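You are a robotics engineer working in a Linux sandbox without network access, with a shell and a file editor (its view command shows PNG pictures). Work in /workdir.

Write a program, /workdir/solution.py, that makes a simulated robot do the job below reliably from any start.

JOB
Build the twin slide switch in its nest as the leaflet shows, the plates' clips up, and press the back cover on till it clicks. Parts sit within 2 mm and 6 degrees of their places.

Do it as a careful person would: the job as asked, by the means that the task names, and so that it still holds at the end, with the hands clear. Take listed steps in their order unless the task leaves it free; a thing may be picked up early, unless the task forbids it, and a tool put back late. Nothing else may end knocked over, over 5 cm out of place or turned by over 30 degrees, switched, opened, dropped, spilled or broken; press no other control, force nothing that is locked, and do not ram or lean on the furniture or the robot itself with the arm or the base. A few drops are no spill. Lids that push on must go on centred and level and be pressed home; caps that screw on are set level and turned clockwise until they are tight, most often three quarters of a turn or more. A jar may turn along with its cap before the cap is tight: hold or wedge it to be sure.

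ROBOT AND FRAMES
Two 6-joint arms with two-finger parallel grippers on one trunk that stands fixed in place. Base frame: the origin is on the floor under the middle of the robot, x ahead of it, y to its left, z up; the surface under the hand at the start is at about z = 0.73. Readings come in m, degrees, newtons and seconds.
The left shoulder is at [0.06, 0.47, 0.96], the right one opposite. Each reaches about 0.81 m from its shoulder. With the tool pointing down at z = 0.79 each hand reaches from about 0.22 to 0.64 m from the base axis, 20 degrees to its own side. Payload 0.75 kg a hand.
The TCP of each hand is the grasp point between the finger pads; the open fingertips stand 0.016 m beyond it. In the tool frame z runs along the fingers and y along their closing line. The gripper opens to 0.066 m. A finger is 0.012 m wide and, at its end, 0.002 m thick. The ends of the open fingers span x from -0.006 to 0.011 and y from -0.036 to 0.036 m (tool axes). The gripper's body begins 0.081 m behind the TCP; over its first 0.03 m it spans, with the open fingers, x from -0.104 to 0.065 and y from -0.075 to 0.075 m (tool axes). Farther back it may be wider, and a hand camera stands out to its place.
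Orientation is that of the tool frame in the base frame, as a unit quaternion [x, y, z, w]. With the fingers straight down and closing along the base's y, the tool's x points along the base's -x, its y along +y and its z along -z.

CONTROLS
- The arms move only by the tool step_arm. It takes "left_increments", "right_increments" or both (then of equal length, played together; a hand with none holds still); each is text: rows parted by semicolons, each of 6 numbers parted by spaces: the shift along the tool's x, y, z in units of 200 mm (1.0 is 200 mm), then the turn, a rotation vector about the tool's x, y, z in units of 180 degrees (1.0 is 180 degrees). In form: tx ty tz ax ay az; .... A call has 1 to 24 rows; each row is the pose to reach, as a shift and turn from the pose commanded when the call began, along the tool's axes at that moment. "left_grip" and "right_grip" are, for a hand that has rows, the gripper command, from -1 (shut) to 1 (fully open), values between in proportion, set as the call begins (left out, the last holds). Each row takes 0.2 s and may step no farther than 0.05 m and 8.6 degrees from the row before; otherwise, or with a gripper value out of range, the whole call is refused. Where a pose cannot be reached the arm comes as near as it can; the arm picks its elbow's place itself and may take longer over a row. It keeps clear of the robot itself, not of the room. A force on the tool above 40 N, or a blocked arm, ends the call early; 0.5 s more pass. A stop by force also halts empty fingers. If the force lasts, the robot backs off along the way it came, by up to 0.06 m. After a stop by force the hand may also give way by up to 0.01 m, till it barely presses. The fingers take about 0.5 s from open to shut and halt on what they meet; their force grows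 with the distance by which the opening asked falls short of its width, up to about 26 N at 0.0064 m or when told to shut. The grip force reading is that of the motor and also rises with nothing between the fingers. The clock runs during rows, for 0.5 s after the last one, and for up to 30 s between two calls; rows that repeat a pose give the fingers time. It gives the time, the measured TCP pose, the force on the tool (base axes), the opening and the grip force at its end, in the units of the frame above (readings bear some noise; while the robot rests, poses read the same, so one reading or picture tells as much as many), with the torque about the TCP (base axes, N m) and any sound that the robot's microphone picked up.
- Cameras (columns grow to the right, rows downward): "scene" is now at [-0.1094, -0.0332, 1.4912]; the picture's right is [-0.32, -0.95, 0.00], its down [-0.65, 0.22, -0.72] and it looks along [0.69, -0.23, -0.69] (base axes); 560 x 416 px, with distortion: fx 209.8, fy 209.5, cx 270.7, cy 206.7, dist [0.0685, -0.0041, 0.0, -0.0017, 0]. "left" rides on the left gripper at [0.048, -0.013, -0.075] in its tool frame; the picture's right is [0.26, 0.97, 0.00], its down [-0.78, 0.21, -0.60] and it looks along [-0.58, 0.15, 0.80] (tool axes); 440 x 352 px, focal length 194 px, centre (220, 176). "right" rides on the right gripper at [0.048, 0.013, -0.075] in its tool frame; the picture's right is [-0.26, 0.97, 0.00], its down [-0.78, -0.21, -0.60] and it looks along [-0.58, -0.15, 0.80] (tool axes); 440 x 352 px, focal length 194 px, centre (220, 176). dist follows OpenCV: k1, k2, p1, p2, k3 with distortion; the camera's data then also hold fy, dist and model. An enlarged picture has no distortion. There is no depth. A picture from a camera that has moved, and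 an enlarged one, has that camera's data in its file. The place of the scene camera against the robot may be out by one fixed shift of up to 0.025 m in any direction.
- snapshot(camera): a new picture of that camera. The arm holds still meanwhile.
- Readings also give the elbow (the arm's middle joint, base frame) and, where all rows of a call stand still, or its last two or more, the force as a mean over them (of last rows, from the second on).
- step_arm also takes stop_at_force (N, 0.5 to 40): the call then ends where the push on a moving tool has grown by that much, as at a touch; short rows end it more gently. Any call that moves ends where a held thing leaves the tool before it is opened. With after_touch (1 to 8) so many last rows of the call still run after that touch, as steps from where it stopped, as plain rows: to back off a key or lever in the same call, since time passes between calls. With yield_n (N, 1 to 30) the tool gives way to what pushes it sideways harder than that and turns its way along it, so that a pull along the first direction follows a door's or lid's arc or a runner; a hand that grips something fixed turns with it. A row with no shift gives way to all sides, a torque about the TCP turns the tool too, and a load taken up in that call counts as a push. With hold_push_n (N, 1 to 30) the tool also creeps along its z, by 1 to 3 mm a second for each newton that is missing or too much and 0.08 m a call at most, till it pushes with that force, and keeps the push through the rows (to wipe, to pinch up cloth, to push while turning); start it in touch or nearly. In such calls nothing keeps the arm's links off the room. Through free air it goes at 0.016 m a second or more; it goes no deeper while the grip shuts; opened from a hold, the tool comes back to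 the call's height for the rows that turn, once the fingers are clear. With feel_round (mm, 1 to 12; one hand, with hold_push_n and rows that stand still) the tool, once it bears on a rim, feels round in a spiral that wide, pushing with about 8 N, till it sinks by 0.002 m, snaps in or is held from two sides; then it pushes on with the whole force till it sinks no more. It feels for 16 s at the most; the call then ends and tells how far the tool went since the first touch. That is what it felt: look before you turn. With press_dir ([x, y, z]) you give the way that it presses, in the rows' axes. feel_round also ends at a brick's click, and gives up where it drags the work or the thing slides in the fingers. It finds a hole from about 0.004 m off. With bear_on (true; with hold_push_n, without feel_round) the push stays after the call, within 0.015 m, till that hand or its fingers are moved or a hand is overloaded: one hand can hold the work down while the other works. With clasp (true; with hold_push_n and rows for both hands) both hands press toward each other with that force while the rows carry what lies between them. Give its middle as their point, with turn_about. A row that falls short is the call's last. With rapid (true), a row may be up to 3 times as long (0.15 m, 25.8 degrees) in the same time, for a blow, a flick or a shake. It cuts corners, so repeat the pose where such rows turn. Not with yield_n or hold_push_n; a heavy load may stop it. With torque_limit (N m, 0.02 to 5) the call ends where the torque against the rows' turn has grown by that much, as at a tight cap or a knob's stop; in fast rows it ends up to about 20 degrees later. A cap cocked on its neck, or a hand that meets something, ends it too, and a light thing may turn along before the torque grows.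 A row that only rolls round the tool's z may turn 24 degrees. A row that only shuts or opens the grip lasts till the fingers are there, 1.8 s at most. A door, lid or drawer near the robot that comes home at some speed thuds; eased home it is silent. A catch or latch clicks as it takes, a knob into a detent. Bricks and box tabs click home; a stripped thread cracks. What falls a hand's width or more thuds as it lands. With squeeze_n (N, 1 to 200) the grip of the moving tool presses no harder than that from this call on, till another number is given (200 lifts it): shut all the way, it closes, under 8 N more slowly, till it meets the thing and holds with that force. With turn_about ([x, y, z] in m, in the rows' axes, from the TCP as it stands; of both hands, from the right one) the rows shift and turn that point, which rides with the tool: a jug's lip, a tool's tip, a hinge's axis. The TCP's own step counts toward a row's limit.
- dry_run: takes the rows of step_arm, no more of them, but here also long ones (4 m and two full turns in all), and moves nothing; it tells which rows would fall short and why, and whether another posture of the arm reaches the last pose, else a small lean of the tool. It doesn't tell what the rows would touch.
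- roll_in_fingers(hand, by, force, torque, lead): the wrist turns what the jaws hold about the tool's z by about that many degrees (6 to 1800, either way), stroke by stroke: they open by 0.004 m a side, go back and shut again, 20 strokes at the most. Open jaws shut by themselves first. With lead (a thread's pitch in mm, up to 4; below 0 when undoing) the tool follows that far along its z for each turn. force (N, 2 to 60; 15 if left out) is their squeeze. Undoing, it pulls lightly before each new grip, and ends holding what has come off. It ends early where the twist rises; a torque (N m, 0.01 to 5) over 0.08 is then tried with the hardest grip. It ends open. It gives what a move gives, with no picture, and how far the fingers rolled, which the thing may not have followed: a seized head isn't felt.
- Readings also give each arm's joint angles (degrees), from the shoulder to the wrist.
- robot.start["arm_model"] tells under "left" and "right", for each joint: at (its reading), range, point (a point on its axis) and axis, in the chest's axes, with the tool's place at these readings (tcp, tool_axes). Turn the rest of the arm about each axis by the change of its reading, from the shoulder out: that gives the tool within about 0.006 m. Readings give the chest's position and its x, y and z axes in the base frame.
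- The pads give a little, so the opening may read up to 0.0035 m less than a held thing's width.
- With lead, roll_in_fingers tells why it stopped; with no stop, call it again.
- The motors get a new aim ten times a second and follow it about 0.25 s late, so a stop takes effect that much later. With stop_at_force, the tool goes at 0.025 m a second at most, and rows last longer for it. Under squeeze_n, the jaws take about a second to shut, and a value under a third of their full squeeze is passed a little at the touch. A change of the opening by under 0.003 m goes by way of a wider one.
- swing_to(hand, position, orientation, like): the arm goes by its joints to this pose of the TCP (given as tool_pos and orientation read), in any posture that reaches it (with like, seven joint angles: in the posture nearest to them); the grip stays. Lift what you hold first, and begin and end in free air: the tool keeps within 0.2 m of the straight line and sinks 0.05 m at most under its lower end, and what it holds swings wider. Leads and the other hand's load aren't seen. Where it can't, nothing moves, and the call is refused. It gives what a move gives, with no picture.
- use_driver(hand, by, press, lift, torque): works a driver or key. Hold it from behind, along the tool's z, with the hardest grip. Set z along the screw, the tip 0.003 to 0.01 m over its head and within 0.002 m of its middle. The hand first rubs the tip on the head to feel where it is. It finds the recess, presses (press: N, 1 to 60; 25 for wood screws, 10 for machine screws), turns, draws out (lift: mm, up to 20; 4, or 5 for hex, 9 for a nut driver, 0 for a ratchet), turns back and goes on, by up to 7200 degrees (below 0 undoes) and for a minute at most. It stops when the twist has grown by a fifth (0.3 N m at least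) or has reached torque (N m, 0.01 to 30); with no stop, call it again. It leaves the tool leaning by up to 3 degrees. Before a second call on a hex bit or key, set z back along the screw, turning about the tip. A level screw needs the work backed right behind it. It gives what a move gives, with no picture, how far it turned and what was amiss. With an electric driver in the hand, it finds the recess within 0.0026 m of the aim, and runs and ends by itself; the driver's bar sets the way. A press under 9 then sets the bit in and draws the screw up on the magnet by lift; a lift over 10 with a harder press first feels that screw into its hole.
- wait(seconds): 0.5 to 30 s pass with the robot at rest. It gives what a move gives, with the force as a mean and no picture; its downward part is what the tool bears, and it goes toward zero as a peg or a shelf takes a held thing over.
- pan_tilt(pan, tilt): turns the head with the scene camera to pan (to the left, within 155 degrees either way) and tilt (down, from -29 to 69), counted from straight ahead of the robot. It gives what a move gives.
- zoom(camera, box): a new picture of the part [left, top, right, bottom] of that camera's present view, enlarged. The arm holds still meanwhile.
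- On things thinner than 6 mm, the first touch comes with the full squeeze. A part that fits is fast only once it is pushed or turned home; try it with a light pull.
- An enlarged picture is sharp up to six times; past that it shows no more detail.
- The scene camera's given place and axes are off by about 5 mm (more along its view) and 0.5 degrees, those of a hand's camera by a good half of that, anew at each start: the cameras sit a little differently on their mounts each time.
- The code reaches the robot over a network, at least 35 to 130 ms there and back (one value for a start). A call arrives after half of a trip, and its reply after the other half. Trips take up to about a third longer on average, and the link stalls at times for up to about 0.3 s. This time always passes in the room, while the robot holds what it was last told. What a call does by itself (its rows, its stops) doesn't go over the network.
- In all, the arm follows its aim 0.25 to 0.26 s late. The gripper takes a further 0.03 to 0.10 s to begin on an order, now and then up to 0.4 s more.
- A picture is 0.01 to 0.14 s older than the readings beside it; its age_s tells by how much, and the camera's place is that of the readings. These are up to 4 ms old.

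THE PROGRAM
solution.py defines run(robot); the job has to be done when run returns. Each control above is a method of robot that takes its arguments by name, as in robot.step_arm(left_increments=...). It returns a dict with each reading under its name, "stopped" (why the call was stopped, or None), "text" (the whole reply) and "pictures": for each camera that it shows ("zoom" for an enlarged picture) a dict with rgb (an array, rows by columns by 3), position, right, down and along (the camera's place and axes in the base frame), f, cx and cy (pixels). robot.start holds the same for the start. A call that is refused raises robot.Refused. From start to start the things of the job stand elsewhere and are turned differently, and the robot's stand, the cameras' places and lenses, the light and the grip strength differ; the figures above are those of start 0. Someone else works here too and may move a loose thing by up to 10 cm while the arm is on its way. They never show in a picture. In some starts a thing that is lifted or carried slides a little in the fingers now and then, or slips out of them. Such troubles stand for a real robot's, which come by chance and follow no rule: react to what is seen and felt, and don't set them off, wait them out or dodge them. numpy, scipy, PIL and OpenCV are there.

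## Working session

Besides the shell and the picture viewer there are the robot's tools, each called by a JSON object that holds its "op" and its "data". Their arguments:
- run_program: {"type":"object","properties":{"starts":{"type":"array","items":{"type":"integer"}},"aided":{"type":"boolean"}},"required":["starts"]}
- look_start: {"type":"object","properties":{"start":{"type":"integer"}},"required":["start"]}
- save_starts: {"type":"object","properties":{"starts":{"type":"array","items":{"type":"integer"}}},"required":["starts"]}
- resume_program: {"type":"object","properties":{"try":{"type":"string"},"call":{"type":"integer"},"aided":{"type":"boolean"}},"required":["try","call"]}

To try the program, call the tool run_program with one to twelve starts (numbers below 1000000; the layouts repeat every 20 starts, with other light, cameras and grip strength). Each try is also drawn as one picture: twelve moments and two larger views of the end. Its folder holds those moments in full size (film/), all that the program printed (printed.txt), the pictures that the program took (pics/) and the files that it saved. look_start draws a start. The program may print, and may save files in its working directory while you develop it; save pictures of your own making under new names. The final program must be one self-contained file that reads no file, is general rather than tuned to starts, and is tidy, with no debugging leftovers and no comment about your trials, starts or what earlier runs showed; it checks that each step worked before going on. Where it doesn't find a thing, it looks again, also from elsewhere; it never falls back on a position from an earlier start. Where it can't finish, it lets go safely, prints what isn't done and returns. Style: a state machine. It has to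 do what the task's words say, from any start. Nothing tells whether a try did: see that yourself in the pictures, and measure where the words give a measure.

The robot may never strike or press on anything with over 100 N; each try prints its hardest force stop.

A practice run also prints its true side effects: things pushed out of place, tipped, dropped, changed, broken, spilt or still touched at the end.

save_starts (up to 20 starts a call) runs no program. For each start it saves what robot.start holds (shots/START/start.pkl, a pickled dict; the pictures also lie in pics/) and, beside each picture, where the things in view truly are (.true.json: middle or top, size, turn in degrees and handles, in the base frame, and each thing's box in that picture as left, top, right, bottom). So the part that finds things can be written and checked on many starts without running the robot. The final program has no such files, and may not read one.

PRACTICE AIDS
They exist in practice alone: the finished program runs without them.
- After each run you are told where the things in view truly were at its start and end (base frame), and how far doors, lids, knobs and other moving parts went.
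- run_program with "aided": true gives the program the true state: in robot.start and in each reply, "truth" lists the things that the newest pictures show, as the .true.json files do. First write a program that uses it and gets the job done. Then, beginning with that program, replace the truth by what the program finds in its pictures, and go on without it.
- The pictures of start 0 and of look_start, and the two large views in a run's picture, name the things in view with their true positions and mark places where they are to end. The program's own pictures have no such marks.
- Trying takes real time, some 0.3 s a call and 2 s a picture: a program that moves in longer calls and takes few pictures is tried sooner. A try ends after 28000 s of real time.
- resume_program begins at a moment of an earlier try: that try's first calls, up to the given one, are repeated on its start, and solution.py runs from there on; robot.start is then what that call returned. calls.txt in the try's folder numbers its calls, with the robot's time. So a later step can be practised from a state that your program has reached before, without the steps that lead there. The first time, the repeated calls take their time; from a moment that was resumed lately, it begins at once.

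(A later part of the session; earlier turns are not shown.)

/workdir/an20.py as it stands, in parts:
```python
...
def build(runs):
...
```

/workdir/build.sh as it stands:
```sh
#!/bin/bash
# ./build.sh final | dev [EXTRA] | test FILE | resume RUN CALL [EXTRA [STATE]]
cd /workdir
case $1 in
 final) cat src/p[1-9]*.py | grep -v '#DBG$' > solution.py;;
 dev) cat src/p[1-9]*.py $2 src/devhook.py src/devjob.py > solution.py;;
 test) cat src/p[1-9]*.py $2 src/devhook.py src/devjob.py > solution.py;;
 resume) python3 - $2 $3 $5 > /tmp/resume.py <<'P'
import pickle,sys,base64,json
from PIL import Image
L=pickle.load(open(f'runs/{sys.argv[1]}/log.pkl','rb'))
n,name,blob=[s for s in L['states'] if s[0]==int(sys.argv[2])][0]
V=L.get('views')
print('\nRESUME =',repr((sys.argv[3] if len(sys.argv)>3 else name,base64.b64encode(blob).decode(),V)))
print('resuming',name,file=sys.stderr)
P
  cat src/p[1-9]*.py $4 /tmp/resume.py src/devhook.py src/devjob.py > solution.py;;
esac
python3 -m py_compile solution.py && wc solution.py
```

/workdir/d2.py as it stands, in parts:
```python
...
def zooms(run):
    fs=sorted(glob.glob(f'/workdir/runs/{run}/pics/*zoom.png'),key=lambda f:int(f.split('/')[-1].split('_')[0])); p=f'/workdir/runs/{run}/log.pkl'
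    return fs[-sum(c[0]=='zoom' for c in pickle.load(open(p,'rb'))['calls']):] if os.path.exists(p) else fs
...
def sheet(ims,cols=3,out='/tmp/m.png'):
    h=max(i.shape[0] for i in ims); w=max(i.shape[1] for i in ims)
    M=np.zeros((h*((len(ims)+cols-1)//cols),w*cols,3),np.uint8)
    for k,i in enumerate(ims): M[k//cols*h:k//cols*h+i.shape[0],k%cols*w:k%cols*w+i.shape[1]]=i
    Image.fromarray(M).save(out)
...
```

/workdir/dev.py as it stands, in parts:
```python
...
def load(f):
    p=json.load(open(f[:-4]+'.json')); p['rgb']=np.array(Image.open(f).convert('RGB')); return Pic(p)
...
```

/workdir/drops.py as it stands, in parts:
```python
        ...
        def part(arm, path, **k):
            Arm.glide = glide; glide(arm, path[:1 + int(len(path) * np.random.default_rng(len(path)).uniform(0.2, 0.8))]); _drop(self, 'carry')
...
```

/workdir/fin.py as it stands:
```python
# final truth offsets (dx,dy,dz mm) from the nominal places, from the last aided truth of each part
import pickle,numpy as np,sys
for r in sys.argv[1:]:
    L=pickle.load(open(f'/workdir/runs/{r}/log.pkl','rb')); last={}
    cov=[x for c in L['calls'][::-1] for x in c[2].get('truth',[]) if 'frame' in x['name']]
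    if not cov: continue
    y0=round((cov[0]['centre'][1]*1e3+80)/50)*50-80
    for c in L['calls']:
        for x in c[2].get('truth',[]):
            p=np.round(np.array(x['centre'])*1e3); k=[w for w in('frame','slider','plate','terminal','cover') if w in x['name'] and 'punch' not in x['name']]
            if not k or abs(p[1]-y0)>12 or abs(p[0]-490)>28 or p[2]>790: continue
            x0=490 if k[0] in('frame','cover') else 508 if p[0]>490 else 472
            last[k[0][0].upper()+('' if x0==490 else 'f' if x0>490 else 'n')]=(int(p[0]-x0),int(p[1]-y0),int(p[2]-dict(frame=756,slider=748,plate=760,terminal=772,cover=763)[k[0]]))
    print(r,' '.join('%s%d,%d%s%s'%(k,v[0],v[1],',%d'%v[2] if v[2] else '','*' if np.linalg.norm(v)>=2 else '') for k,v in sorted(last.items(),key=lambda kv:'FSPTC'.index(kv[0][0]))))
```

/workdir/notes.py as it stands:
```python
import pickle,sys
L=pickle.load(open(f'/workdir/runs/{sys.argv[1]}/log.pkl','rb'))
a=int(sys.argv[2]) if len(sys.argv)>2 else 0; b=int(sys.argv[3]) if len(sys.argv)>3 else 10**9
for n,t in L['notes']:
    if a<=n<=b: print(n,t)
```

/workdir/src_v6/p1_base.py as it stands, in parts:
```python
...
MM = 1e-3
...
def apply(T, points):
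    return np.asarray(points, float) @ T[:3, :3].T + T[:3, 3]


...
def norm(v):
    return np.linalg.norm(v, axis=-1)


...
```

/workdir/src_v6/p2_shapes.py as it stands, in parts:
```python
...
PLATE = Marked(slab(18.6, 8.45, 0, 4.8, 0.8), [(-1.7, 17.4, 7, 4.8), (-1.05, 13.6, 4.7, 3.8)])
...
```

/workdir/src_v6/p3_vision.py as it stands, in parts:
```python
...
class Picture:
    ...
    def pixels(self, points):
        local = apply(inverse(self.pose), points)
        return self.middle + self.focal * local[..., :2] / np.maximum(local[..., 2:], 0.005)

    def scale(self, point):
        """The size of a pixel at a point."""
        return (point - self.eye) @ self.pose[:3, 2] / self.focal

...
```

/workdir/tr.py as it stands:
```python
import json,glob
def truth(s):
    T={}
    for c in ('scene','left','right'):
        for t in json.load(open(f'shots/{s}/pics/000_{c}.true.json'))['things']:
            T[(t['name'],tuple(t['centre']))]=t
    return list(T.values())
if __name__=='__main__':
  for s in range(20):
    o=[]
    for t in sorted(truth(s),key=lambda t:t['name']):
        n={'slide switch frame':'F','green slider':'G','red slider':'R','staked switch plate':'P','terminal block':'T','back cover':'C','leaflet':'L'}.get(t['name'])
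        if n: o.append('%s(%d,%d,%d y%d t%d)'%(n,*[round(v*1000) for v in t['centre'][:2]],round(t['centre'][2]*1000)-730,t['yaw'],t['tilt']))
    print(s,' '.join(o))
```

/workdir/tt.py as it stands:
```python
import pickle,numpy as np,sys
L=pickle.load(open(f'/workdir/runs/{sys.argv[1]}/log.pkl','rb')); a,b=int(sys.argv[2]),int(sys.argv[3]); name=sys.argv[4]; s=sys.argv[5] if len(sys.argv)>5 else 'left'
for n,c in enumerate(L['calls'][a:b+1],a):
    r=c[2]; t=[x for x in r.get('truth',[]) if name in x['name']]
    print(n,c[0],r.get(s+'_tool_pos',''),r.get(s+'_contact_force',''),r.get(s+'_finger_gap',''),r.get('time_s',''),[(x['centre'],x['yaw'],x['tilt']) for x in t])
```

{"op": "run_program", "data": {"starts": [21201,23406,30010,31014,32003,33008,34002,35007], "aided": true}}

```text
start 21201: the program ran to its end; ended at 1147 s after 555 calls; force stops 0; side effects: none; picture: runs/033_start21201/film.png
truly, at the start (base frame, m): slide switch frame middle [0.346, 0.13, 0.74], turned 150.0 degrees; green slider middle [0.552, 0.124, 0.742], turned 116.0 degrees; red slider middle [0.563, 0.062, 0.742], turned 144.0 degrees; staked switch plate middle [0.471, -0.005, 0.746], turned -90.0 degrees; terminal block middle [0.407, -0.139, 0.739], turned 132.0 degrees; staked switch plate middle [0.509, -0.01, 0.743], turned -91.0 degrees; terminal block middle [0.401, 0.051, 0.739], turned -10.0 degrees; back cover middle [0.527, -0.148, 0.742], turned -122.0 degrees; leaflet middle [0.711, 0.147, 0.863], turned -96.0 degrees; nest insert middle [0.465, -0.295, 0.737], turned -94.0 degrees
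truly, at the end (base frame, m): slide switch frame middle [0.491, 0.119, 0.756], turned 90.0 degrees; staked switch plate middle [0.472, 0.121, 0.76], turned -90.0 degrees; terminal block middle [0.473, 0.12, 0.772], turned 90.0 degrees; staked switch plate middle [0.509, 0.119, 0.76], turned -90.0 degrees; terminal block middle [0.508, 0.12, 0.772], turned -90.0 degrees; back cover middle [0.491, 0.119, 0.763], turned -90.0 degrees; die spring middle [0.46, -0.595, 0.752], turned -90.0 degrees; die spring middle [0.46, -0.66, 0.752], turned -90.0 degrees; punch plate middle [0.56, -0.635, 0.743], turned -87.0 degrees
The switch is built and its cover has clicked home.

start 23406: the program ran to its end; ended at 944 s after 496 calls; force stops 0; side effects: none; picture: runs/033_start23406/film.png
truly, at the start (base frame, m): slide switch frame middle [0.379, -0.151, 0.74], turned 7.0 degrees; green slider middle [0.486, 0.077, 0.745], turned -30.0 degrees; red slider middle [0.554, 0.188, 0.742], turned 102.0 degrees; staked switch plate middle [0.481, -0.049, 0.743], turned -83.0 degrees; terminal block middle [0.365, -0.243, 0.739], turned -30.0 degrees; staked switch plate middle [0.518, -0.046, 0.746], turned -92.0 degrees; terminal block middle [0.363, 0.07, 0.739], turned 139.0 degrees; back cover middle [0.502, -0.206, 0.742], turned -103.0 degrees; nest insert middle [0.465, -0.345, 0.737], turned -94.0 degrees; guide pillar middle [0.65, -0.29, 0.78], turned -90.0 degrees; guide pillar middle [0.65, -0.33, 0.78], turned -90.0 degrees
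truly, at the end (base frame, m): slide switch frame middle [0.491, 0.07, 0.756], turned 90.0 degrees; green slider middle [0.473, 0.07, 0.748], turned -90.0 degrees; red slider middle [0.509, 0.07, 0.748], turned 90.0 degrees; terminal block middle [0.473, 0.07, 0.772], turned -90.0 degrees; terminal block middle [0.508, 0.07, 0.772], turned -90.0 degrees; back cover middle [0.491, 0.07, 0.763], turned -90.0 degrees; die spring middle [0.46, -0.645, 0.752], turned -90.0 degrees; die spring middle [0.46, -0.71, 0.752], turned -90.0 degrees; nest insert middle [0.465, -0.345, 0.737], turned -94.0 degrees; punch plate middle [0.56, -0.685, 0.743], turned -87.0 degrees
the switch plate does not sit right yet
The switch is built and its cover has clicked home.

start 30010: the program ran to its end; ended at 1134 s after 647 calls; force stops 0; side effects: none; picture: runs/033_start30010/film.png
truly, at the start (base frame, m): slide switch frame middle [0.356, 0.07, 0.74], turned 65.0 degrees; green slider middle [0.395, 0.251, 0.742], turned -99.0 degrees; red slider middle [0.465, 0.116, 0.742], turned -77.0 degrees; staked switch plate middle [0.471, -0.105, 0.746], turned -90.0 degrees; terminal block middle [0.619, -0.131, 0.739], turned 12.0 degrees; staked switch plate middle [0.519, -0.105, 0.746], turned -90.0 degrees; terminal block middle [0.341, -0.098, 0.739], turned -150.0 degrees; back cover middle [0.56, -0.28, 0.742], turned -71.0 degrees; nest insert middle [0.465, -0.395, 0.737], turned -94.0 degrees
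truly, at the end (base frame, m): slide switch frame middle [0.491, 0.019, 0.756], turned 90.0 degrees; green slider middle [0.473, 0.021, 0.748], turned 90.0 degrees; red slider middle [0.509, 0.019, 0.748], turned -90.0 degrees; staked switch plate middle [0.508, 0.019, 0.76], turned -90.0 degrees; terminal block middle [0.508, 0.019, 0.772], turned 90.0 degrees; terminal block middle [0.473, 0.019, 0.772], turned 89.0 degrees; back cover middle [0.491, 0.019, 0.763], turned 90.0 degrees; die spring middle [0.46, -0.695, 0.752], turned -90.0 degrees; nest insert middle [0.465, -0.395, 0.737], turned -94.0 degrees; die spring middle [0.46, -0.76, 0.752], turned -90.0 degrees
dropped
dropped
dropped
dropped
The switch is built and its cover has clicked home.

start 31014: the program ran to its end; ended at 648 s after 246 calls; force stops 0; side effects: none; picture: runs/033_start31014/film.png
truly, at the start (base frame, m): slide switch frame middle [0.571, 0.126, 0.74], turned 164.0 degrees; green slider middle [0.548, 0.382, 0.742], turned 85.0 degrees; red slider middle [0.353, 0.179, 0.742], turned 119.0 degrees; staked switch plate middle [0.471, -0.105, 0.746], turned -90.0 degrees; terminal block middle [0.585, -0.23, 0.739], turned 151.0 degrees; staked switch plate middle [0.519, -0.105, 0.746], turned -90.0 degrees; terminal block middle [0.402, 0.054, 0.739], turned -35.0 degrees; back cover middle [0.351, -0.23, 0.742], turned -23.0 degrees; nest insert middle [0.465, -0.395, 0.737], turned -94.0 degrees
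truly, at the end (base frame, m): slide switch frame middle [0.591, 0.129, 0.741], turned -167.0 degrees; green slider middle [0.548, 0.382, 0.742], turned 85.0 degrees; red slider middle [0.353, 0.179, 0.742], turned 119.0 degrees; staked switch plate middle [0.471, -0.105, 0.746], turned -90.0 degrees; terminal block middle [0.585, -0.23, 0.739], turned 151.0 degrees; staked switch plate middle [0.519, -0.105, 0.746], turned -90.0 degrees; terminal block middle [0.402, 0.054, 0.739], turned -35.0 degrees; back cover middle [0.351, -0.23, 0.742], turned -23.0 degrees; die spring middle [0.46, -0.695, 0.752], turned -90.0 degrees; nest insert middle [0.465, -0.395, 0.737], turned -94.0 degrees; die spring middle [0.46, -0.76, 0.752], turned -90.0 degrees
dropped
the frame is nowhere to be seen
the frame is nowhere to be seen
the frame is nowhere to be seen
Not done: seating the frame, seating the red slider, seating the green slider, seating the switch plate, seating the switch plate, seating the terminal block, seating the terminal block, seating the back cover, pressing the cover home

start 32003: the program ran to its end; ended at 649 s after 243 calls; force stops 0; side effects: none; picture: runs/033_start32003/film.png
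truly, at the start (base frame, m): slide switch frame middle [0.59, 0.296, 0.74], turned -119.0 degrees; green slider middle [0.505, 0.08, 0.742], turned -33.0 degrees; red slider middle [0.588, 0.145, 0.742], turned 111.0 degrees; staked switch plate middle [0.47, -0.148, 0.746], turned -83.0 degrees; terminal block middle [0.504, -0.312, 0.739], turned -156.0 degrees; staked switch plate middle [0.519, -0.162, 0.746], turned -88.0 degrees; terminal block middle [0.402, -0.091, 0.739], turned -66.0 degrees; back cover middle [0.304, -0.165, 0.742], turned 137.0 degrees
truly, at the end (base frame, m): slide switch frame middle [0.491, 0.127, 0.749], turned -142.0 degrees; green slider middle [0.502, 0.068, 0.738], turned -9.0 degrees; red slider middle [0.588, 0.145, 0.742], turned 111.0 degrees; staked switch plate middle [0.47, -0.148, 0.746], turned -83.0 degrees; terminal block middle [0.504, -0.312, 0.739], turned -156.0 degrees; staked switch plate middle [0.519, -0.162, 0.746], turned -88.0 degrees; terminal block middle [0.402, -0.091, 0.739], turned -66.0 degrees; back cover middle [0.304, -0.165, 0.742], turned 137.0 degrees; nest insert middle [0.465, -0.445, 0.737], turned -94.0 degrees; die spring middle [0.46, -0.745, 0.752], turned -90.0 degrees; die spring middle [0.46, -0.81, 0.752], turned -90.0 degrees
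dropped
the frame is nowhere to be seen
the frame is nowhere to be seen
the frame is nowhere to be seen
Not done: seating the frame, seating the red slider, seating the green slider, seating the switch plate, seating the switch plate, seating the terminal block, seating the terminal block, seating the back cover, pressing the cover home

start 33008: the program ran to its end; ended at 810 s after 501 calls; force stops 0; side effects: none; picture: runs/033_start33008/film.png
truly, at the start (base frame, m): slide switch frame middle [0.323, -0.017, 0.74], turned 106.0 degrees; green slider middle [0.611, 0.421, 0.742], turned 148.0 degrees; red slider middle [0.476, 0.267, 0.742], turned -11.0 degrees; staked switch plate middle [0.471, -0.005, 0.746], turned -90.0 degrees; terminal block middle [0.395, 0.11, 0.739], turned -141.0 degrees; staked switch plate middle [0.515, -0.004, 0.746], turned -79.0 degrees; terminal block middle [0.57, 0.165, 0.739], turned 132.0 degrees; back cover middle [0.502, -0.136, 0.742], turned 128.0 degrees; nest insert middle [0.465, -0.295, 0.737], turned -94.0 degrees; guide pillar middle [0.65, -0.24, 0.78], turned -90.0 degrees; guide pillar middle [0.65, -0.28, 0.78], turned -90.0 degrees; leaflet middle [0.755, 0.146, 0.863], turned -78.0 degrees
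truly, at the end (base frame, m): slide switch frame middle [0.49, 0.12, 0.756], turned -90.0 degrees; green slider middle [0.472, 0.121, 0.749], turned 91.0 degrees; red slider middle [0.508, 0.123, 0.749], turned 90.0 degrees; staked switch plate middle [0.509, 0.12, 0.762], turned -90.0 degrees; terminal block middle [0.395, 0.11, 0.739], turned -141.0 degrees; staked switch plate middle [0.334, 0.004, 0.732], turned 146.0 degrees; terminal block middle [0.57, 0.165, 0.739], turned 132.0 degrees; back cover middle [0.502, -0.136, 0.742], turned 128.0 degrees; die spring middle [0.46, -0.595, 0.752], turned -90.0 degrees; die spring middle [0.46, -0.66, 0.752], turned -90.0 degrees; punch plate middle [0.56, -0.635, 0.743], turned -87.0 degrees; nest insert middle [0.465, -0.295, 0.737], turned -94.0 degrees
dropped
dropped
dropped
REFUSED swing_to it found no way there; nothing moved
it found no way there; nothing moved
Not done: seating the switch plate, seating the terminal block, seating the terminal block, seating the back cover, pressing the cover home

start 34002: the program ran to its end; ended at 1019 s after 549 calls; force stops 0; side effects: none; picture: runs/033_start34002/film.png
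truly, at the start (base frame, m): slide switch frame middle [0.31, -0.069, 0.74], turned 56.0 degrees; green slider middle [0.596, 0.107, 0.742], turned -168.0 degrees; red slider middle [0.436, 0.152, 0.742], turned -10.0 degrees; staked switch plate middle [0.483, -0.118, 0.742], turned -101.0 degrees; terminal block middle [0.414, 0.083, 0.739], turned 94.0 degrees; staked switch plate middle [0.518, -0.118, 0.746], turned -92.0 degrees; terminal block middle [0.594, -0.1, 0.739], turned -172.0 degrees; back cover middle [0.546, -0.371, 0.742], turned 16.0 degrees; nest insert middle [0.465, -0.395, 0.737], turned -94.0 degrees; guide pillar middle [0.65, -0.34, 0.78], turned -90.0 degrees; guide pillar middle [0.65, -0.38, 0.78], turned -90.0 degrees; staking punch middle [0.65, -0.42, 0.758], turned -90.0 degrees; leaflet middle [0.746, 0.041, 0.863], turned -93.0 degrees
truly, at the end (base frame, m): slide switch frame middle [0.49, 0.019, 0.756], turned 90.0 degrees; green slider middle [0.473, 0.018, 0.748], turned 90.0 degrees; red slider middle [0.508, 0.021, 0.748], turned -90.0 degrees; staked switch plate middle [0.473, 0.019, 0.76], turned -90.0 degrees; terminal block middle [0.508, 0.019, 0.772], turned 90.0 degrees; staked switch plate middle [0.508, 0.021, 0.76], turned -90.0 degrees; terminal block middle [0.473, 0.02, 0.772], turned -90.0 degrees; back cover middle [0.49, 0.019, 0.763], turned -90.0 degrees; die spring middle [0.46, -0.695, 0.752], turned -90.0 degrees; nest insert middle [0.465, -0.395, 0.737], turned -94.0 degrees; die spring middle [0.46, -0.76, 0.752], turned -90.0 degrees
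dropped
dropped
the switch plate does not sit right yet
the fingers missed the switch plate
the fingers missed the switch plate
dropped
dropped
The switch is built and its cover has clicked home.

start 35007: the program ran to its end; ended at 969 s after 444 calls; force stops 0; side effects: none; picture: runs/033_start35007/film.png
truly, at the start (base frame, m): slide switch frame middle [0.484, 0.238, 0.74], turned -74.0 degrees; green slider middle [0.55, 0.421, 0.742], turned -25.0 degrees; red slider middle [0.395, 0.088, 0.742], turned 46.0 degrees; staked switch plate middle [0.481, 0.002, 0.743], turned -88.0 degrees; terminal block middle [0.584, -0.123, 0.739], turned 17.0 degrees; staked switch plate middle [0.519, -0.005, 0.746], turned -90.0 degrees; terminal block middle [0.481, -0.233, 0.739], turned 180.0 degrees; back cover middle [0.294, 0.056, 0.742], turned -139.0 degrees; nest insert middle [0.465, -0.295, 0.737], turned -94.0 degrees; guide pillar middle [0.65, -0.24, 0.78], turned -90.0 degrees; guide pillar middle [0.65, -0.28, 0.78], turned -90.0 degrees; staking punch middle [0.65, -0.32, 0.758], turned -90.0 degrees; staking punch middle [0.65, -0.36, 0.758], turned -90.0 degrees
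truly, at the end (base frame, m): slide switch frame middle [0.49, 0.119, 0.756], turned 90.0 degrees; green slider middle [0.55, 0.421, 0.742], turned -25.0 degrees; red slider middle [0.436, 0.148, 0.738], turned 128.0 degrees; staked switch plate middle [0.481, 0.002, 0.743], turned -88.0 degrees; terminal block middle [0.584, -0.123, 0.739], turned 17.0 degrees; staked switch plate middle [0.519, -0.005, 0.746], turned -90.0 degrees; terminal block middle [0.481, -0.233, 0.739], turned 180.0 degrees; back cover middle [0.294, 0.056, 0.742], turned -139.0 degrees; die spring middle [0.46, -0.595, 0.752], turned -90.0 degrees; die spring middle [0.46, -0.66, 0.752], turned -90.0 degrees
dropped
dropped
Not done: seating the red slider, seating the green slider, seating the switch plate, seating the switch plate, seating the terminal block, seating the terminal block, seating the back cover, pressing the cover home
```

```bash
cd /workdir
cat > dr.py <<'E'
# what became of dropped parts
import pickle,sys,numpy as np
for r in sys.argv[1:]:
    L=pickle.load(open(f'runs/{r}/log.pkl','rb')); part=''; o=r[4:]
    for n,t in L['notes']:
        if t.startswith('  part '): part=t.split(' pick')[0][7:]
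        if 'DROP' in t:
            p=np.array(t.split('[')[1].split(']')[0].split(),float)
            c=[x for x in L['calls'][n+6][2].get('truth',[]) if part.replace('back ','') in x['name']] or [x for c in L['calls'][n+6:n+30] for x in c[2].get('truth',[]) if part.replace('back ','') in x['name']]
            x=min(c,key=lambda x:np.linalg.norm(np.array(x['centre'][:2])*1e3-p[:2])) if c else None
            o+=f"\n   {n} {part} {t.split()[2]} {p.astype(int).tolist()} -> "+(f"{np.round(np.array(x['centre'])*1e3).astype(int).tolist()} yaw {x['yaw']} tilt {x['tilt']}" if x else '?')
    print(o)
E
python3 dr.py $(ls runs | grep '^033' | tail -6); python3 fin.py 033_start21201 033_start23406 033_start30010 033_start34002; for s in 31014 32003 33008 35007; do python3 brief.py 033_start$s | cut -c1-250 | tail -12; done
```

```text
start30010
   116 green slider carry [469, 81, 813] -> [494, 114, 737] yaw -74.0 tilt 74
   300 switch plate lift [523, -120, 800] -> [518, -105, 746] yaw -89.0 tilt 0
   429 terminal block low [476, 4, 770] -> [472, 19, 804] yaw 90.0 tilt 0
   561 back cover lift [565, -297, 789] -> [561, -281, 742] yaw -71.0 tilt 0
start31014
   52 frame carry [547, 92, 839] -> [591, 129, 741] yaw -167.0 tilt 180
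start32003
   51 frame carry [503, 137, 797] -> [491, 127, 749] yaw -142.0 tilt 17
start33008
   86 red slider lift [476, 266, 786] -> [475, 268, 742] yaw -11.0 tilt 0
   138 green slider lift [612, 418, 786] -> [611, 422, 742] yaw 148.0 tilt 0
   229 switch plate lift [517, -5, 797] -> [557, 3, 737] yaw -136.0 tilt 14
start34002
   97 red slider lift [464, 190, 785] -> [466, 191, 742] yaw -11.0 tilt 0
   216 switch plate hover [508, 18, 786] -> [507, 20, 760] yaw -90.0 tilt 0
   317 switch plate lift [480, -119, 793] -> [497, -116, 738] yaw -56.0 tilt 0
   412 terminal block low [508, 17, 769] -> [506, 23, 790] yaw 90.0 tilt 0
start35007
   85 frame carry [485, 212, 864] -> [484, 215, 740] yaw -36.0 tilt 0
   139 red slider carry [452, 103, 810] -> [436, 148, 738] yaw 128.0 tilt 80
033_start21201 F1,-1 Sf0,0 Sn0,0 Pf1,-1 Pn0,1 Tf0,0 Tn1,0 C1,-1
033_start23406 F1,0 Sn1,0 Sf1,0 Pf0,0 Pn1,0 Tf0,0 Tn1,0 C1,0
033_start30010 F1,-1 Sf1,-1 Sn1,1 Pf0,-1 Pn1,1 Tf0,-1 Tn1,-1 C1,-1
033_start34002 F0,-1 Sf0,1 Sn1,-2* Pf0,1 Pn1,-1 Tf0,-1 Tn1,0 C0,-1
033_start31014 
6:su 35sco
35:ch(frame 8.0 L 26) 35app(q0.77) 41gri 52!DROP carry [547. 92. 839.]! 54!dropped! 54rec
58:ch(frame 1.2 L 9) 58app(q0.02)
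64:su 75sco
115:su 128sco
168:su 180sco
184:ch(frame 11.4 L 25) 184app(q0.18)
191:su 204sco 244giv
033_start32003 
6:su 34sco
34:ch(frame 4.9 L 0) 34app(q0.76) 40gri 51!DROP carry [503. 137. 797.]! 53!dropped! 53rec
57:ch(frame 10.1 L 10) 57app(q0.44)
63:su 75sco
109:su 120sco
145:ch(frame 0.8 R 15) 145app(q0.15)
151:su 163sco
197:su 208sco 242giv
6:su 34sco
34:ch(frame 0.0 L 0) 34app(q0.78) 40gri 52a F2.6 ~1.6 ~0.6 72{q0.68 -0.6 -0.6 -0.0 0.0 -0.1 0.2}
72:ch(red 0.1 L 5) 72app(q0.88) 76gri 86!DROP lift [476. 266. 786.]! 88!dropped! 88rec
92:ch(red 0.0 L 4) 92app(q0.90) 95gri 106a F-5.0 125{q0.74 -1.3 -0.3 0.0 0.0 0.0 -0.3}
125:ch(green 0.1 L 5) 125app(q0.74) 128gri 138!DROP lift [612. 418. 786.]! 140!dropped! 140rec
144:ch(green 0.1 L 4) 144app(q0.77) 147gri 158a F-5.0 177{q0.73 1.6 0.5 0.0 -0.0 -0.0 0.6}
177:ch(plate 2.4 L 20) 177app(q0.89) 180gri 191a F2.7 w2.8@2.9 o3.2@2.8 o0.7@2.7 o-0.8@3.1 o-0.3@3.0 216{q0.73 -0.1 0.2 0.1 0.0 -0.0 -1.1}
216:ch(plate 5.6 L 30) 216app(q0.87) 219gri 229!DROP lift [517. -5. 797.]! 231!dropped! 231rec
235:ch(plate 5.6 L 30) 235app(q0.27)
241:ch(plate 8.4 L 30) 241app(q0.60) 245gri 251!HIGH [1.07 -1.11 6.56 -0.16 -0.49 0.13! 252app(q0.68) 255gri 259!it found no way there; nothing moved! 259rec
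262:su 272sco
272:ch(plate 27.4 L 31) 272app(q0.58) 276gri 282!HIGH [2.32 -1.32 5.8 -0.56 -0.45 -0.]! 283app(q0.68) 286gri 292!HIGH [1.67 -1.25 6.23 -0.29 -0.32 0.21! 293app(q0.68) 296gri 302!HIGH [2. -1.17 6.08 -0.09 -0.39 0.27]! 303app(q0.71) 306gri 312!HIGH [1.
033_start35007 
6:su 31sco
68:ch(frame 0.0 L 0) 68app(q0.80) 74gri 85!DROP carry [485. 212. 864.]! 86!HEARD thud! 87!dropped! 87rec
91:ch(frame 0.0 L 1) 91app(q0.68) 95gri 107a F0.6 124{q0.59 -0.1 -0.1 -0.1 -0.1 0.0 -0.1}
124:ch(red 0.1 L 5) 124app(q0.82) 128gri 139!DROP carry [452. 103. 810.]! 141!dropped! 141rec
145:ch(red 2.0 L 5) 145app(q0.20)
151:su 161sco
196:ch(red 63.0 L 45) 196app(q0.65) 202gri 208!HIGH [-0.48 -0.52 5.77 -0.27 -0.2 0.54! 209app(q0.80) 212gri 218!HIGH [-0.12 -0.12 6.43 -0.55 -0.44 0.5! 219app(q0.87) 222gri 228!HIGH [-0.35 -0.19 5.76 -0.48 -0.61 0.5! 229app(q0.63) 232gri 238!HIGH [0.
```

```bash
cd /workdir && python3 ch.py 033_start33008 100 220 far; python3 notes.py 033_start33008 180 216 | cut -c1-170 | grep -v 'bias\|learn\|fixture'; python3 tt.py 033_start33008 186 216 plate left | cut -c1-170
```

```text
033_start33008  |100 F0@56 |102 LIFT |105 CARR |106 ALIG |109 S1@88 |110 S0@90/2 |111 S1@69 |114 INSE |115 S0@86/2 |116 S1@64 |117 S1@62 |118 S1@59 |119 S1@56 |120 S1@53 RELE |121 F0@57 |122 F0@56 S1@49 |123 INSP |125 APPR |128 GRIP |135 LIFT |138 CARR |140 RECO |144 APPR |147 GRIP |154 LIFT |157 CARR |158 ALIG |166 INSE |172 RELE |175 INSP |177 APPR |180 GRIP |187 LIFT |190 CARR |191 ALIG |196 P2@73 |197 P1@73 |199 INSE |200 P1@90/2 |201 P1@69 |202 P1@65 |203 P1@63 |204 S1@48 P0@63 |205 S0@48 CENT |206 P-2@63 |207 S-1@48 P-3@63 |210 S1@48 P-1@63 |211 S3@49 P1@63 |212 P0@63 RELE |213 P0@62/5 |214 INSP |216 APPR |219 GRIP
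180   located q 0.89 [470.8  -8.3 746.3] yaw -89 tilt 0 options 0.82/0.89 -0.20/0.00 0.12/0.39 0.63/0.74 0.50/0.67 0.89/0.89 0.66/0.73
180   pick cost 2.3 left lean 20 (on part 20) width 17 open 29 q [ -45.   62.   48.  -15.   57. -128.]
180 GRIP t=299
183     near 0.90 far 0.92 apart 0.05 [ 0.05 -0.01  0.51 -1.94  0.91  0.12]
183   low look q 0.90 [ 0.22  0.1   0.29 -0.03  0.   -0.16]
185   lower_to miss [ 0.06 -0.21  0.3  -0.15  0.02 -0.12] q [ -45.   62.   48.  -15.   57. -128.] travel [-0.25  2.68 -1.4   0.82 -0.83 -0.6 ]
187   gap 15.2 of 16.9
187 LIFT t=311
190     near 0.85 far 0.88 apart 0.08 [ 0.19 -0.08 -0.59  0.01  0.55  0.01]
190   in hand q 0.85 moved [ 0.35  0.23 -0.46 -0.23  0.18  0.27] gap 15.2
190 CARRY t=315
191 ALIGN t=319
193     near 0.75 far 0.85 apart 0.16 [ 0.39 -0.12 -1.15  0.2   0.76 -0.19]
193   in hand q 0.75 moved [ 0.05  0.01 -0.02 -0.    0.    0.01] gap 15.2
193   frame q 0.47 [ 0.57 -0.14 15.8   0.    0.   -0.1 ]
196   swing end [-0.63  0.75 -0.01  0.17 -0.08 -0.23]
197   lower_to miss [-0.33  0.54 -0.31  0.19 -0.01 -0.27] q [ -32.   48.   71.  -19.   52. -111.] travel [ 0.25  3.33 -2.2  -0.7   0.89  0.6 ]
199     near 0.75 far 0.87 apart 0.18 [ 0.35 -0.15 -1.16  0.17  0.41 -0.  ]
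199   in hand q 0.75 moved [-0.    0.   -0.02 -0.    0.01  0.  ] gap 15.2
199   frame q 0.38 [ 0.04 -0.11 15.8   0.   -0.   -0.47]
199 INSERT t=327
201   lower_to miss [-0.31  0.57  0.19 -0.06 -0.08 -0.08] q [ -32.   48.   71.  -20.   52. -110.] travel [-0.25  2.75 -1.2   0.76 -0.68 -0.6 ]
202   sink miss [-0.31 -0.04 -0.11 -0.1  -0.13 -0.  ]
203   sink miss [ 0.21  0.14  0.8  -0.17 -0.3  -0.09]
204   sink miss [ 1.25 -0.68  3.71 -0.34 -0.34  0.13]
205   sink miss [ 1.5  -1.01  6.52 -0.33 -0.43  0.03]
205   FELT [0.84 1.44 2.72 0.1  0.32 0.12]
205 CENTRE t=333
207   CENTRE wide 2.8 at 2.9
209     near 0.73 far 0.80 apart 0.13 [ 0.35 -0.13 -0.96  0.08  0.69 -0.07]
209   in hand q 0.73 moved [ 0.02  0.   -0.01 -0.    0.    0.  ] gap 15.2
209   frame q 0.44 [ 0.01  0.3  15.8  -0.    0.    0.12]
209   CENTRE off 3.2 at 2.8
210   CENTRE off 0.7 at 2.7
211   CENTRE off -0.8 at 3.1
212   CENTRE off -0.3 at 3.0
212 RELEASE t=362
214 INSPECT t=367
216   frame q 0.56 [-0.2   0.17 15.8   0.    0.    0.37]
216     near 0.73 far 0.87 apart 0.13 [ 0.16 -0.11  1.93 -4.25 -1.08  0.31]
216   SEATED switch plate q 0.73 [-0.09  0.21  0.08  0.   -0.   -1.12]
216 CHOOSE t=368
216   part switch plate pick cost 5.6 left lean 30 (on part 30) width 17 open 29 q [ -41.   62.   51.  -23.   45. -129.]
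216 APPROACH t=368
186 swing_to [0.4702, 0.0014, 0.7553] [11.3, -11.7, -2.6] 0.0291 310.2 [([0.471, -0.005, 0.746], -90.0, 0), ([0.515, -0.004, 0.746], -79.0, 0), ([0.56, -0.635, 0.743], -8
187 step_arm [0.4702, 0.0014, 0.7554] [-2.1, 1.7, 0.0] 0.0152 311.2 [([0.471, -0.005, 0.747], -90.0, 1), ([0.515, -0.004, 0.746], -79.0, 0), ([0.56, -0.635, 0.743], -87.0
188 step_arm [0.4703, 0.0018, 0.8067] [9.4, -9.3, -3.0] 0.0152 314.1 [([0.471, -0.005, 0.798], -90.0, 1), ([0.515, -0.004, 0.746], -79.0, 0), ([0.56, -0.635, 0.743], -87.
189 wait [0.4695, 0.0026, 0.8069] [-3.7, 3.1, -3.4] 0.0152 315.2 [([0.47, -0.004, 0.798], -90.0, 1), ([0.515, -0.004, 0.746], -79.0, 0), ([0.56, -0.635, 0.743], -87.0, 0)
190 zoom     [([0.47, -0.004, 0.798], -90.0, 1), ([0.515, -0.004, 0.746], -79.0, 0), ([0.56, -0.635, 0.743], -87.0, 0)]
191 step_arm [0.5058, 0.1302, 0.799] [-0.3, 0.1, -1.4] 0.0152 318.9 [([0.507, 0.124, 0.791], -90.0, 1), ([0.515, -0.004, 0.746], -79.0, 0), ([0.56, -0.635, 0.743], -87.0,
192 wait [0.5058, 0.1302, 0.7991] [-0.8, 0.2, -1.5] 0.0152 320.0 [([0.507, 0.124, 0.791], -90.0, 1), ([0.515, -0.004, 0.746], -79.0, 0), ([0.56, -0.635, 0.743], -87.0, 0)
193 zoom     [([0.507, 0.124, 0.791], -90.0, 1), ([0.515, -0.004, 0.746], -79.0, 0), ([0.56, -0.635, 0.743], -87.0, 0)]
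194 step_arm [0.5055, 0.1273, 0.7995] [2.3, -2.3, -1.2] 0.0152 322.9 [([0.507, 0.12, 0.791], -90.0, 1), ([0.515, -0.004, 0.746], -79.0, 0), ([0.56, -0.635, 0.743], -87.0,
195 swing_to [0.5061, 0.1277, 0.8027] [16.1, -8.9, -5.1] 0.0152 323.7 [([0.508, 0.121, 0.794], -90.0, 3), ([0.515, -0.004, 0.746], -79.0, 0), ([0.56, -0.635, 0.743], -87.
196 swing_to [0.5057, 0.1281, 0.7816] [-15.0, 8.4, 1.7] 0.0152 324.6 [([0.507, 0.122, 0.773], -90.0, 1), ([0.515, -0.004, 0.746], -79.0, 0), ([0.56, -0.635, 0.743], -87.0
197 wait [0.506, 0.1279, 0.7813] [-14.8, 8.1, 3.2] 0.0152 325.7 [([0.507, 0.121, 0.773], -90.0, 1), ([0.515, -0.004, 0.746], -79.0, 0), ([0.56, -0.635, 0.743], -87.0, 0)]
198 wait [0.5062, 0.1278, 0.7813] [-13.2, 7.2, 3.4] 0.0152 326.7 [([0.508, 0.121, 0.773], -90.0, 1), ([0.515, -0.004, 0.746], -79.0, 0), ([0.56, -0.635, 0.743], -87.0, 0)
199 zoom     [([0.508, 0.121, 0.773], -90.0, 1), ([0.515, -0.004, 0.746], -79.0, 0), ([0.56, -0.635, 0.743], -87.0, 0)]
200 swing_to [0.5064, 0.1275, 0.7986] [15.8, -10.1, -5.6] 0.0152 328.9 [([0.508, 0.121, 0.79], -90.0, 2), ([0.515, -0.004, 0.746], -79.0, 0), ([0.56, -0.635, 0.743], -87.
201 swing_to [0.5063, 0.1283, 0.7773] [-12.6, 8.6, 3.9] 0.0152 329.8 [([0.508, 0.121, 0.769], -90.0, 1), ([0.515, -0.004, 0.746], -79.0, 0), ([0.56, -0.635, 0.743], -87.0
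202 swing_to [0.5063, 0.1277, 0.774] [-14.0, 8.3, 3.6] 0.0152 330.5 [([0.508, 0.121, 0.765], -90.0, 1), ([0.515, -0.004, 0.746], -79.0, 0), ([0.56, -0.635, 0.743], -87.0,
203 swing_to [0.5068, 0.1279, 0.7719] [-11.8, 6.5, 4.7] 0.0152 331.3 [([0.508, 0.121, 0.763], -90.0, 1), ([0.515, -0.004, 0.746], -79.0, 0), ([0.56, -0.635, 0.743], -87.0
204 swing_to [0.5078, 0.1271, 0.7718] [-15.6, 11.1, 6.9] 0.0152 332.1 [([0.509, 0.12, 0.763], -90.0, 1), ([0.515, -0.004, 0.746], -79.0, 0), ([0.56, -0.635, 0.743], -87.0
205 swing_to [0.508, 0.1268, 0.7716] [-16.2, 11.4, 8.3] 0.0152 332.9 [([0.509, 0.12, 0.763], -90.0, 1), ([0.515, -0.004, 0.746], -79.0, 0), ([0.56, -0.635, 0.743], -87.0,
206 step_arm [0.5065, 0.1244, 0.7719] [4.6, -2.9, 8.1] 0.0152 338.4 [([0.508, 0.118, 0.763], -90.0, 1), ([0.515, -0.004, 0.746], -79.0, 0), ([0.56, -0.635, 0.743], -87.0,
207 step_arm [0.5066, 0.1237, 0.7716] [2.9, -3.0, 8.4] 0.0152 343.8 [([0.508, 0.117, 0.763], -90.0, 1), ([0.515, -0.004, 0.746], -79.0, 0), ([0.56, -0.635, 0.743], -87.0,
208 wait [0.5066, 0.1237, 0.7716] [2.8, -2.8, 8.0] 0.0152 344.9 [([0.508, 0.117, 0.763], -90.0, 1), ([0.515, -0.004, 0.746], -79.0, 0), ([0.56, -0.635, 0.743], -87.0, 0)]
209 zoom     [([0.508, 0.117, 0.763], -90.0, 1), ([0.515, -0.004, 0.746], -79.0, 0), ([0.56, -0.635, 0.743], -87.0, 0)]
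210 step_arm [0.5064, 0.126, 0.7717] [7.7, -4.3, 4.6] 0.0152 351.5 [([0.508, 0.119, 0.763], -89.0, 1), ([0.515, -0.004, 0.746], -79.0, 0), ([0.56, -0.635, 0.743], -87.0, 
211 step_arm [0.5072, 0.1274, 0.7722] [4.8, -3.2, 3.8] 0.0152 356.9 [([0.509, 0.121, 0.763], -90.0, 1), ([0.515, -0.004, 0.746], -79.0, 0), ([0.56, -0.635, 0.743], -87.0,
212 step_arm [0.5069, 0.127, 0.772] [8.7, -5.6, 5.2] 0.0152 362.3 [([0.508, 0.12, 0.763], -90.0, 1), ([0.515, -0.004, 0.746], -79.0, 0), ([0.56, -0.635, 0.743], -87.0, 0)
213 step_arm [0.5067, 0.127, 0.7722] [-3.3, 2.7, 0.7] 0.0223 364.0 [([0.509, 0.12, 0.762], -90.0, 5), ([0.515, -0.004, 0.746], -79.0, 0), ([0.56, -0.635, 0.743], -87.0, 0
214 step_arm [0.5074, 0.1273, 0.8165] [-0.4, -0.6, -1.8] 0.0223 366.8 [([0.509, 0.12, 0.762], -90.0, 5), ([0.515, -0.004, 0.746], -79.0, 0), ([0.56, -0.635, 0.743], -87.0
215 wait [0.507, 0.1271, 0.8179] [-6.7, 4.4, -2.2] 0.0223 368.0 [([0.509, 0.12, 0.762], -90.0, 5), ([0.515, -0.004, 0.746], -79.0, 0), ([0.56, -0.635, 0.743], -87.0, 0)]
216 zoom     [([0.509, 0.12, 0.762], -90.0, 5), ([0.515, -0.004, 0.746], -79.0, 0), ([0.56, -0.635, 0.743], -87.0, 0)]
```

```bash
cd /workdir && cat > pl.py <<'E'
# plate inspections: near/far quality, far's dz and pitch, standing after the sweeps, truth
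import pickle,sys,re,numpy as np
for r in sys.argv[1:]:
    L=pickle.load(open(f'runs/{r}/log.pkl','rb')); N=L['notes']; o=r[:3]+r[9:]; w=[]
    for k,(n,t) in enumerate(N):
        if 'CENTRE wide' in t: w.append(t.split()[2]+'@'+t.split()[4])
        if 'SEATED switch' in t:
            s=N[k-1][1]; v=np.array(s.split('[')[1].split(']')[0].split(),float); a=s.split()
            T=[x for x in L['calls'][n][2].get('truth',[]) if 'switch plate' in x['name'] and x['centre'][2]>.755]
            o+=' | %s d%.2f a%s z%.1f p%.1f%s'%(','.join(w),float(a[3])-float(a[1]),a[5],v[2],v[3],''.join(' BAD' for x in T if x['tilt']>2)); w=[]
    print(o)
E
python3 pl.py $(ls runs | grep '^03[123]')
```

```text
03111102 | -0.9@1.7 d0.08 a0.14 z1.4 p-3.1 | 0.1@-0.3 d0.02 a0.06 z0.8 p-0.7
03112207 | 0.8@-0.0 d0.04 a0.07 z0.8 p1.1 | -1.5@0.1 d0.03 a0.07 z0.8 p0.5
03113311 | 1.5@0.2 d0.02 a0.06 z0.6 p0.1 | 0.4@-0.4 d0.01 a0.04 z-0.2 p-0.1
03114412 | -0.5@1.5 d0.02 a0.05 z0.8 p-0.5 | 0.5@2.7 d0.01 a0.04 z0.6 p-0.9
03115516 | -0.7@1.0 d0.09 a0.14 z1.6 p2.1 BAD | 0.3@1.1 d0.03 a0.06 z0.8 p-0.4 BAD
03116617 | 0.3@-1.0 d0.01 a0.05 z-0.2 p-1.1 | -1.0@0.5 d0.00 a0.05 z-0.0 p-0.8
03117709 | -0.7@0.3 d0.03 a0.06 z0.6 p-0.1 | -0.9@0.5 d0.07 a0.10 z0.4 p-0.9
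03118805 | 0.1@0.3 d0.05 a0.08 z0.9 p-0.7 | -0.9@2.4 d0.01 a0.02 z-0.1 p-1.4
03215516 | 0.4@0.6 d0.02 a0.06 z0.6 p-0.1 | -0.5@0.8 d0.07 a0.13 z1.6 p-0.7
03220100 | -1.3@1.9 d0.01 a0.05 z0.5 p-1.6 | 0.2@-0.8 d0.01 a0.03 z0.2 p0.2
03221201 | -1.2@-0.6 d0.03 a0.07 z0.8 p1.0
03222303 | -2.8@2.6 d0.10 a0.18 z1.2 p1.0 | -0.0@1.2 d0.06 a0.16 z0.5 p1.7
03223406
03224513 | 0.6@-1.4 d0.00 a0.03 z0.2 p0.5 | 0.5@-1.4 d0.02 a0.06 z0.6 p-0.4 | 1.1@0.3 d0.05 a0.14 z0.7 p-1.7
03225618 | 1.1@1.1 d0.05 a0.07 z0.5 p3.1 | -1.1@-0.4 d0.04 a0.09 z0.7 p-0.2
03226719 | 0.3@-1.2 d0.01 a0.06 z0.7 p0.5 | 1.2@0.2 d0.02 a0.05 z0.8 p0.5
03321201 | -0.1@0.2 d0.01 a0.08 z0.9 p-0.6 | 0.8@0.5 d0.01 a0.05 z0.5 p-1.5
03323406 | 0.6@0.2 d0.02 a0.07 z0.7 p-0.6 | -1.8@-0.1 d0.00 a0.03 z-0.2 p-0.3 | 0.6@1.0 d0.00 a0.05 z0.4 p0.3
03330010 | 1.4@2.7 d0.06 a0.11 z1.0 p-2.5 | 0.7@0.4 d0.01 a0.05 z0.7 p-1.1
03331014
03332003
03333008 | 2.8@2.9 d0.14 a0.13 z1.9 p-4.2 BAD
03334002 | -0.7@-0.5 d0.03 a0.08 z-0.2 p3.0 | 0.0@-0.7 d0.03 a0.22 z0.8 p-2.0 | 0.3@-0.8 d0.00 a0.05 z0.2 p-0.7
03335007
```

```bash
cd /workdir && export OMP_NUM_THREADS=1 OPENBLAS_NUM_THREADS=1; python3 ch.py 031_start15516 160 270 far | cut -c1-700; cat > a_.py <<'E'
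from d2 import *
ims=[]
for run,k in [('033_start33008',0),('031_start15516',0),('031_start11102',0),('032_start22303',0),('033_start30010',0),('033_start30010',1),('031_start14412',1),('032_start24513',2)]:
    L=pickle.load(open(f'runs/{run}/log.pkl','rb')); tag=[n for n,t in L['notes'] if 'SEATED switch' in t][k]
    Zs=dict(zip([n for n,c in enumerate(L['calls']) if c[0]=='zoom'],zooms(run))); pic=load(Zs[tag])
    r=[r for r in L['fits'] if r['tag']==tag and r['shape']=='PLATE'][-1]; pic.pose=r['cam']; c=pic.pixels(apply(r['pose'],PLATE.centre)); h=32*MM/pic.scale(r['pose'][:3,3])
    M=np.array([[200/h,0,200-c[0]*200/h],[0,200/h,200-c[1]*200/h]]); im=cv2.warpAffine((255*(pic.rgb/255)**(1/1.4)).astype(np.uint8),M,(400,400),flags=cv2.INTER_CUBIC)
    cv2.putText(im,'%s@%d %.2f mm/px'%(run[4:],tag,32/h),(3,14),0,.45,(255,255,0),1); ims.append(im)
sheet(ims,4)
E
python3 a_.py
```

```text
031_start15516  |160 F0@56 S0@49 |161 RELE |164 INSP |166 APPR |169 GRIP |176 LIFT |179 CARR |180 ALIG |185 P0@73 |187 P1@74 |188 INSE |190 P1@69 |191 P2@68 |192 P3@66 |193 F0@57 S0@50/4 P3@63 |194 S1@50/4 P4@63 |195 CENT |196 F-1@56 S-1@48 P1@62/5 |197 S-2@48 |200 S-3@48 P0@62/5 |201 F0@56 S-3@49 RELE |202 P-1@62/5 |203 INSP |205 APPR |209 GRIP |216 LIFT |219 CARR |221 SET_ |232 APPR |236 GRIP |243 LIFT |246 CARR |247 ALIG |255 INSE |261 S-3@48 P0@62/5 |262 CENT |264 F-1@56 P-1@62/5 |266 RELE |267 F0@56 S-3@49 |268 INSP |270 APPR
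```

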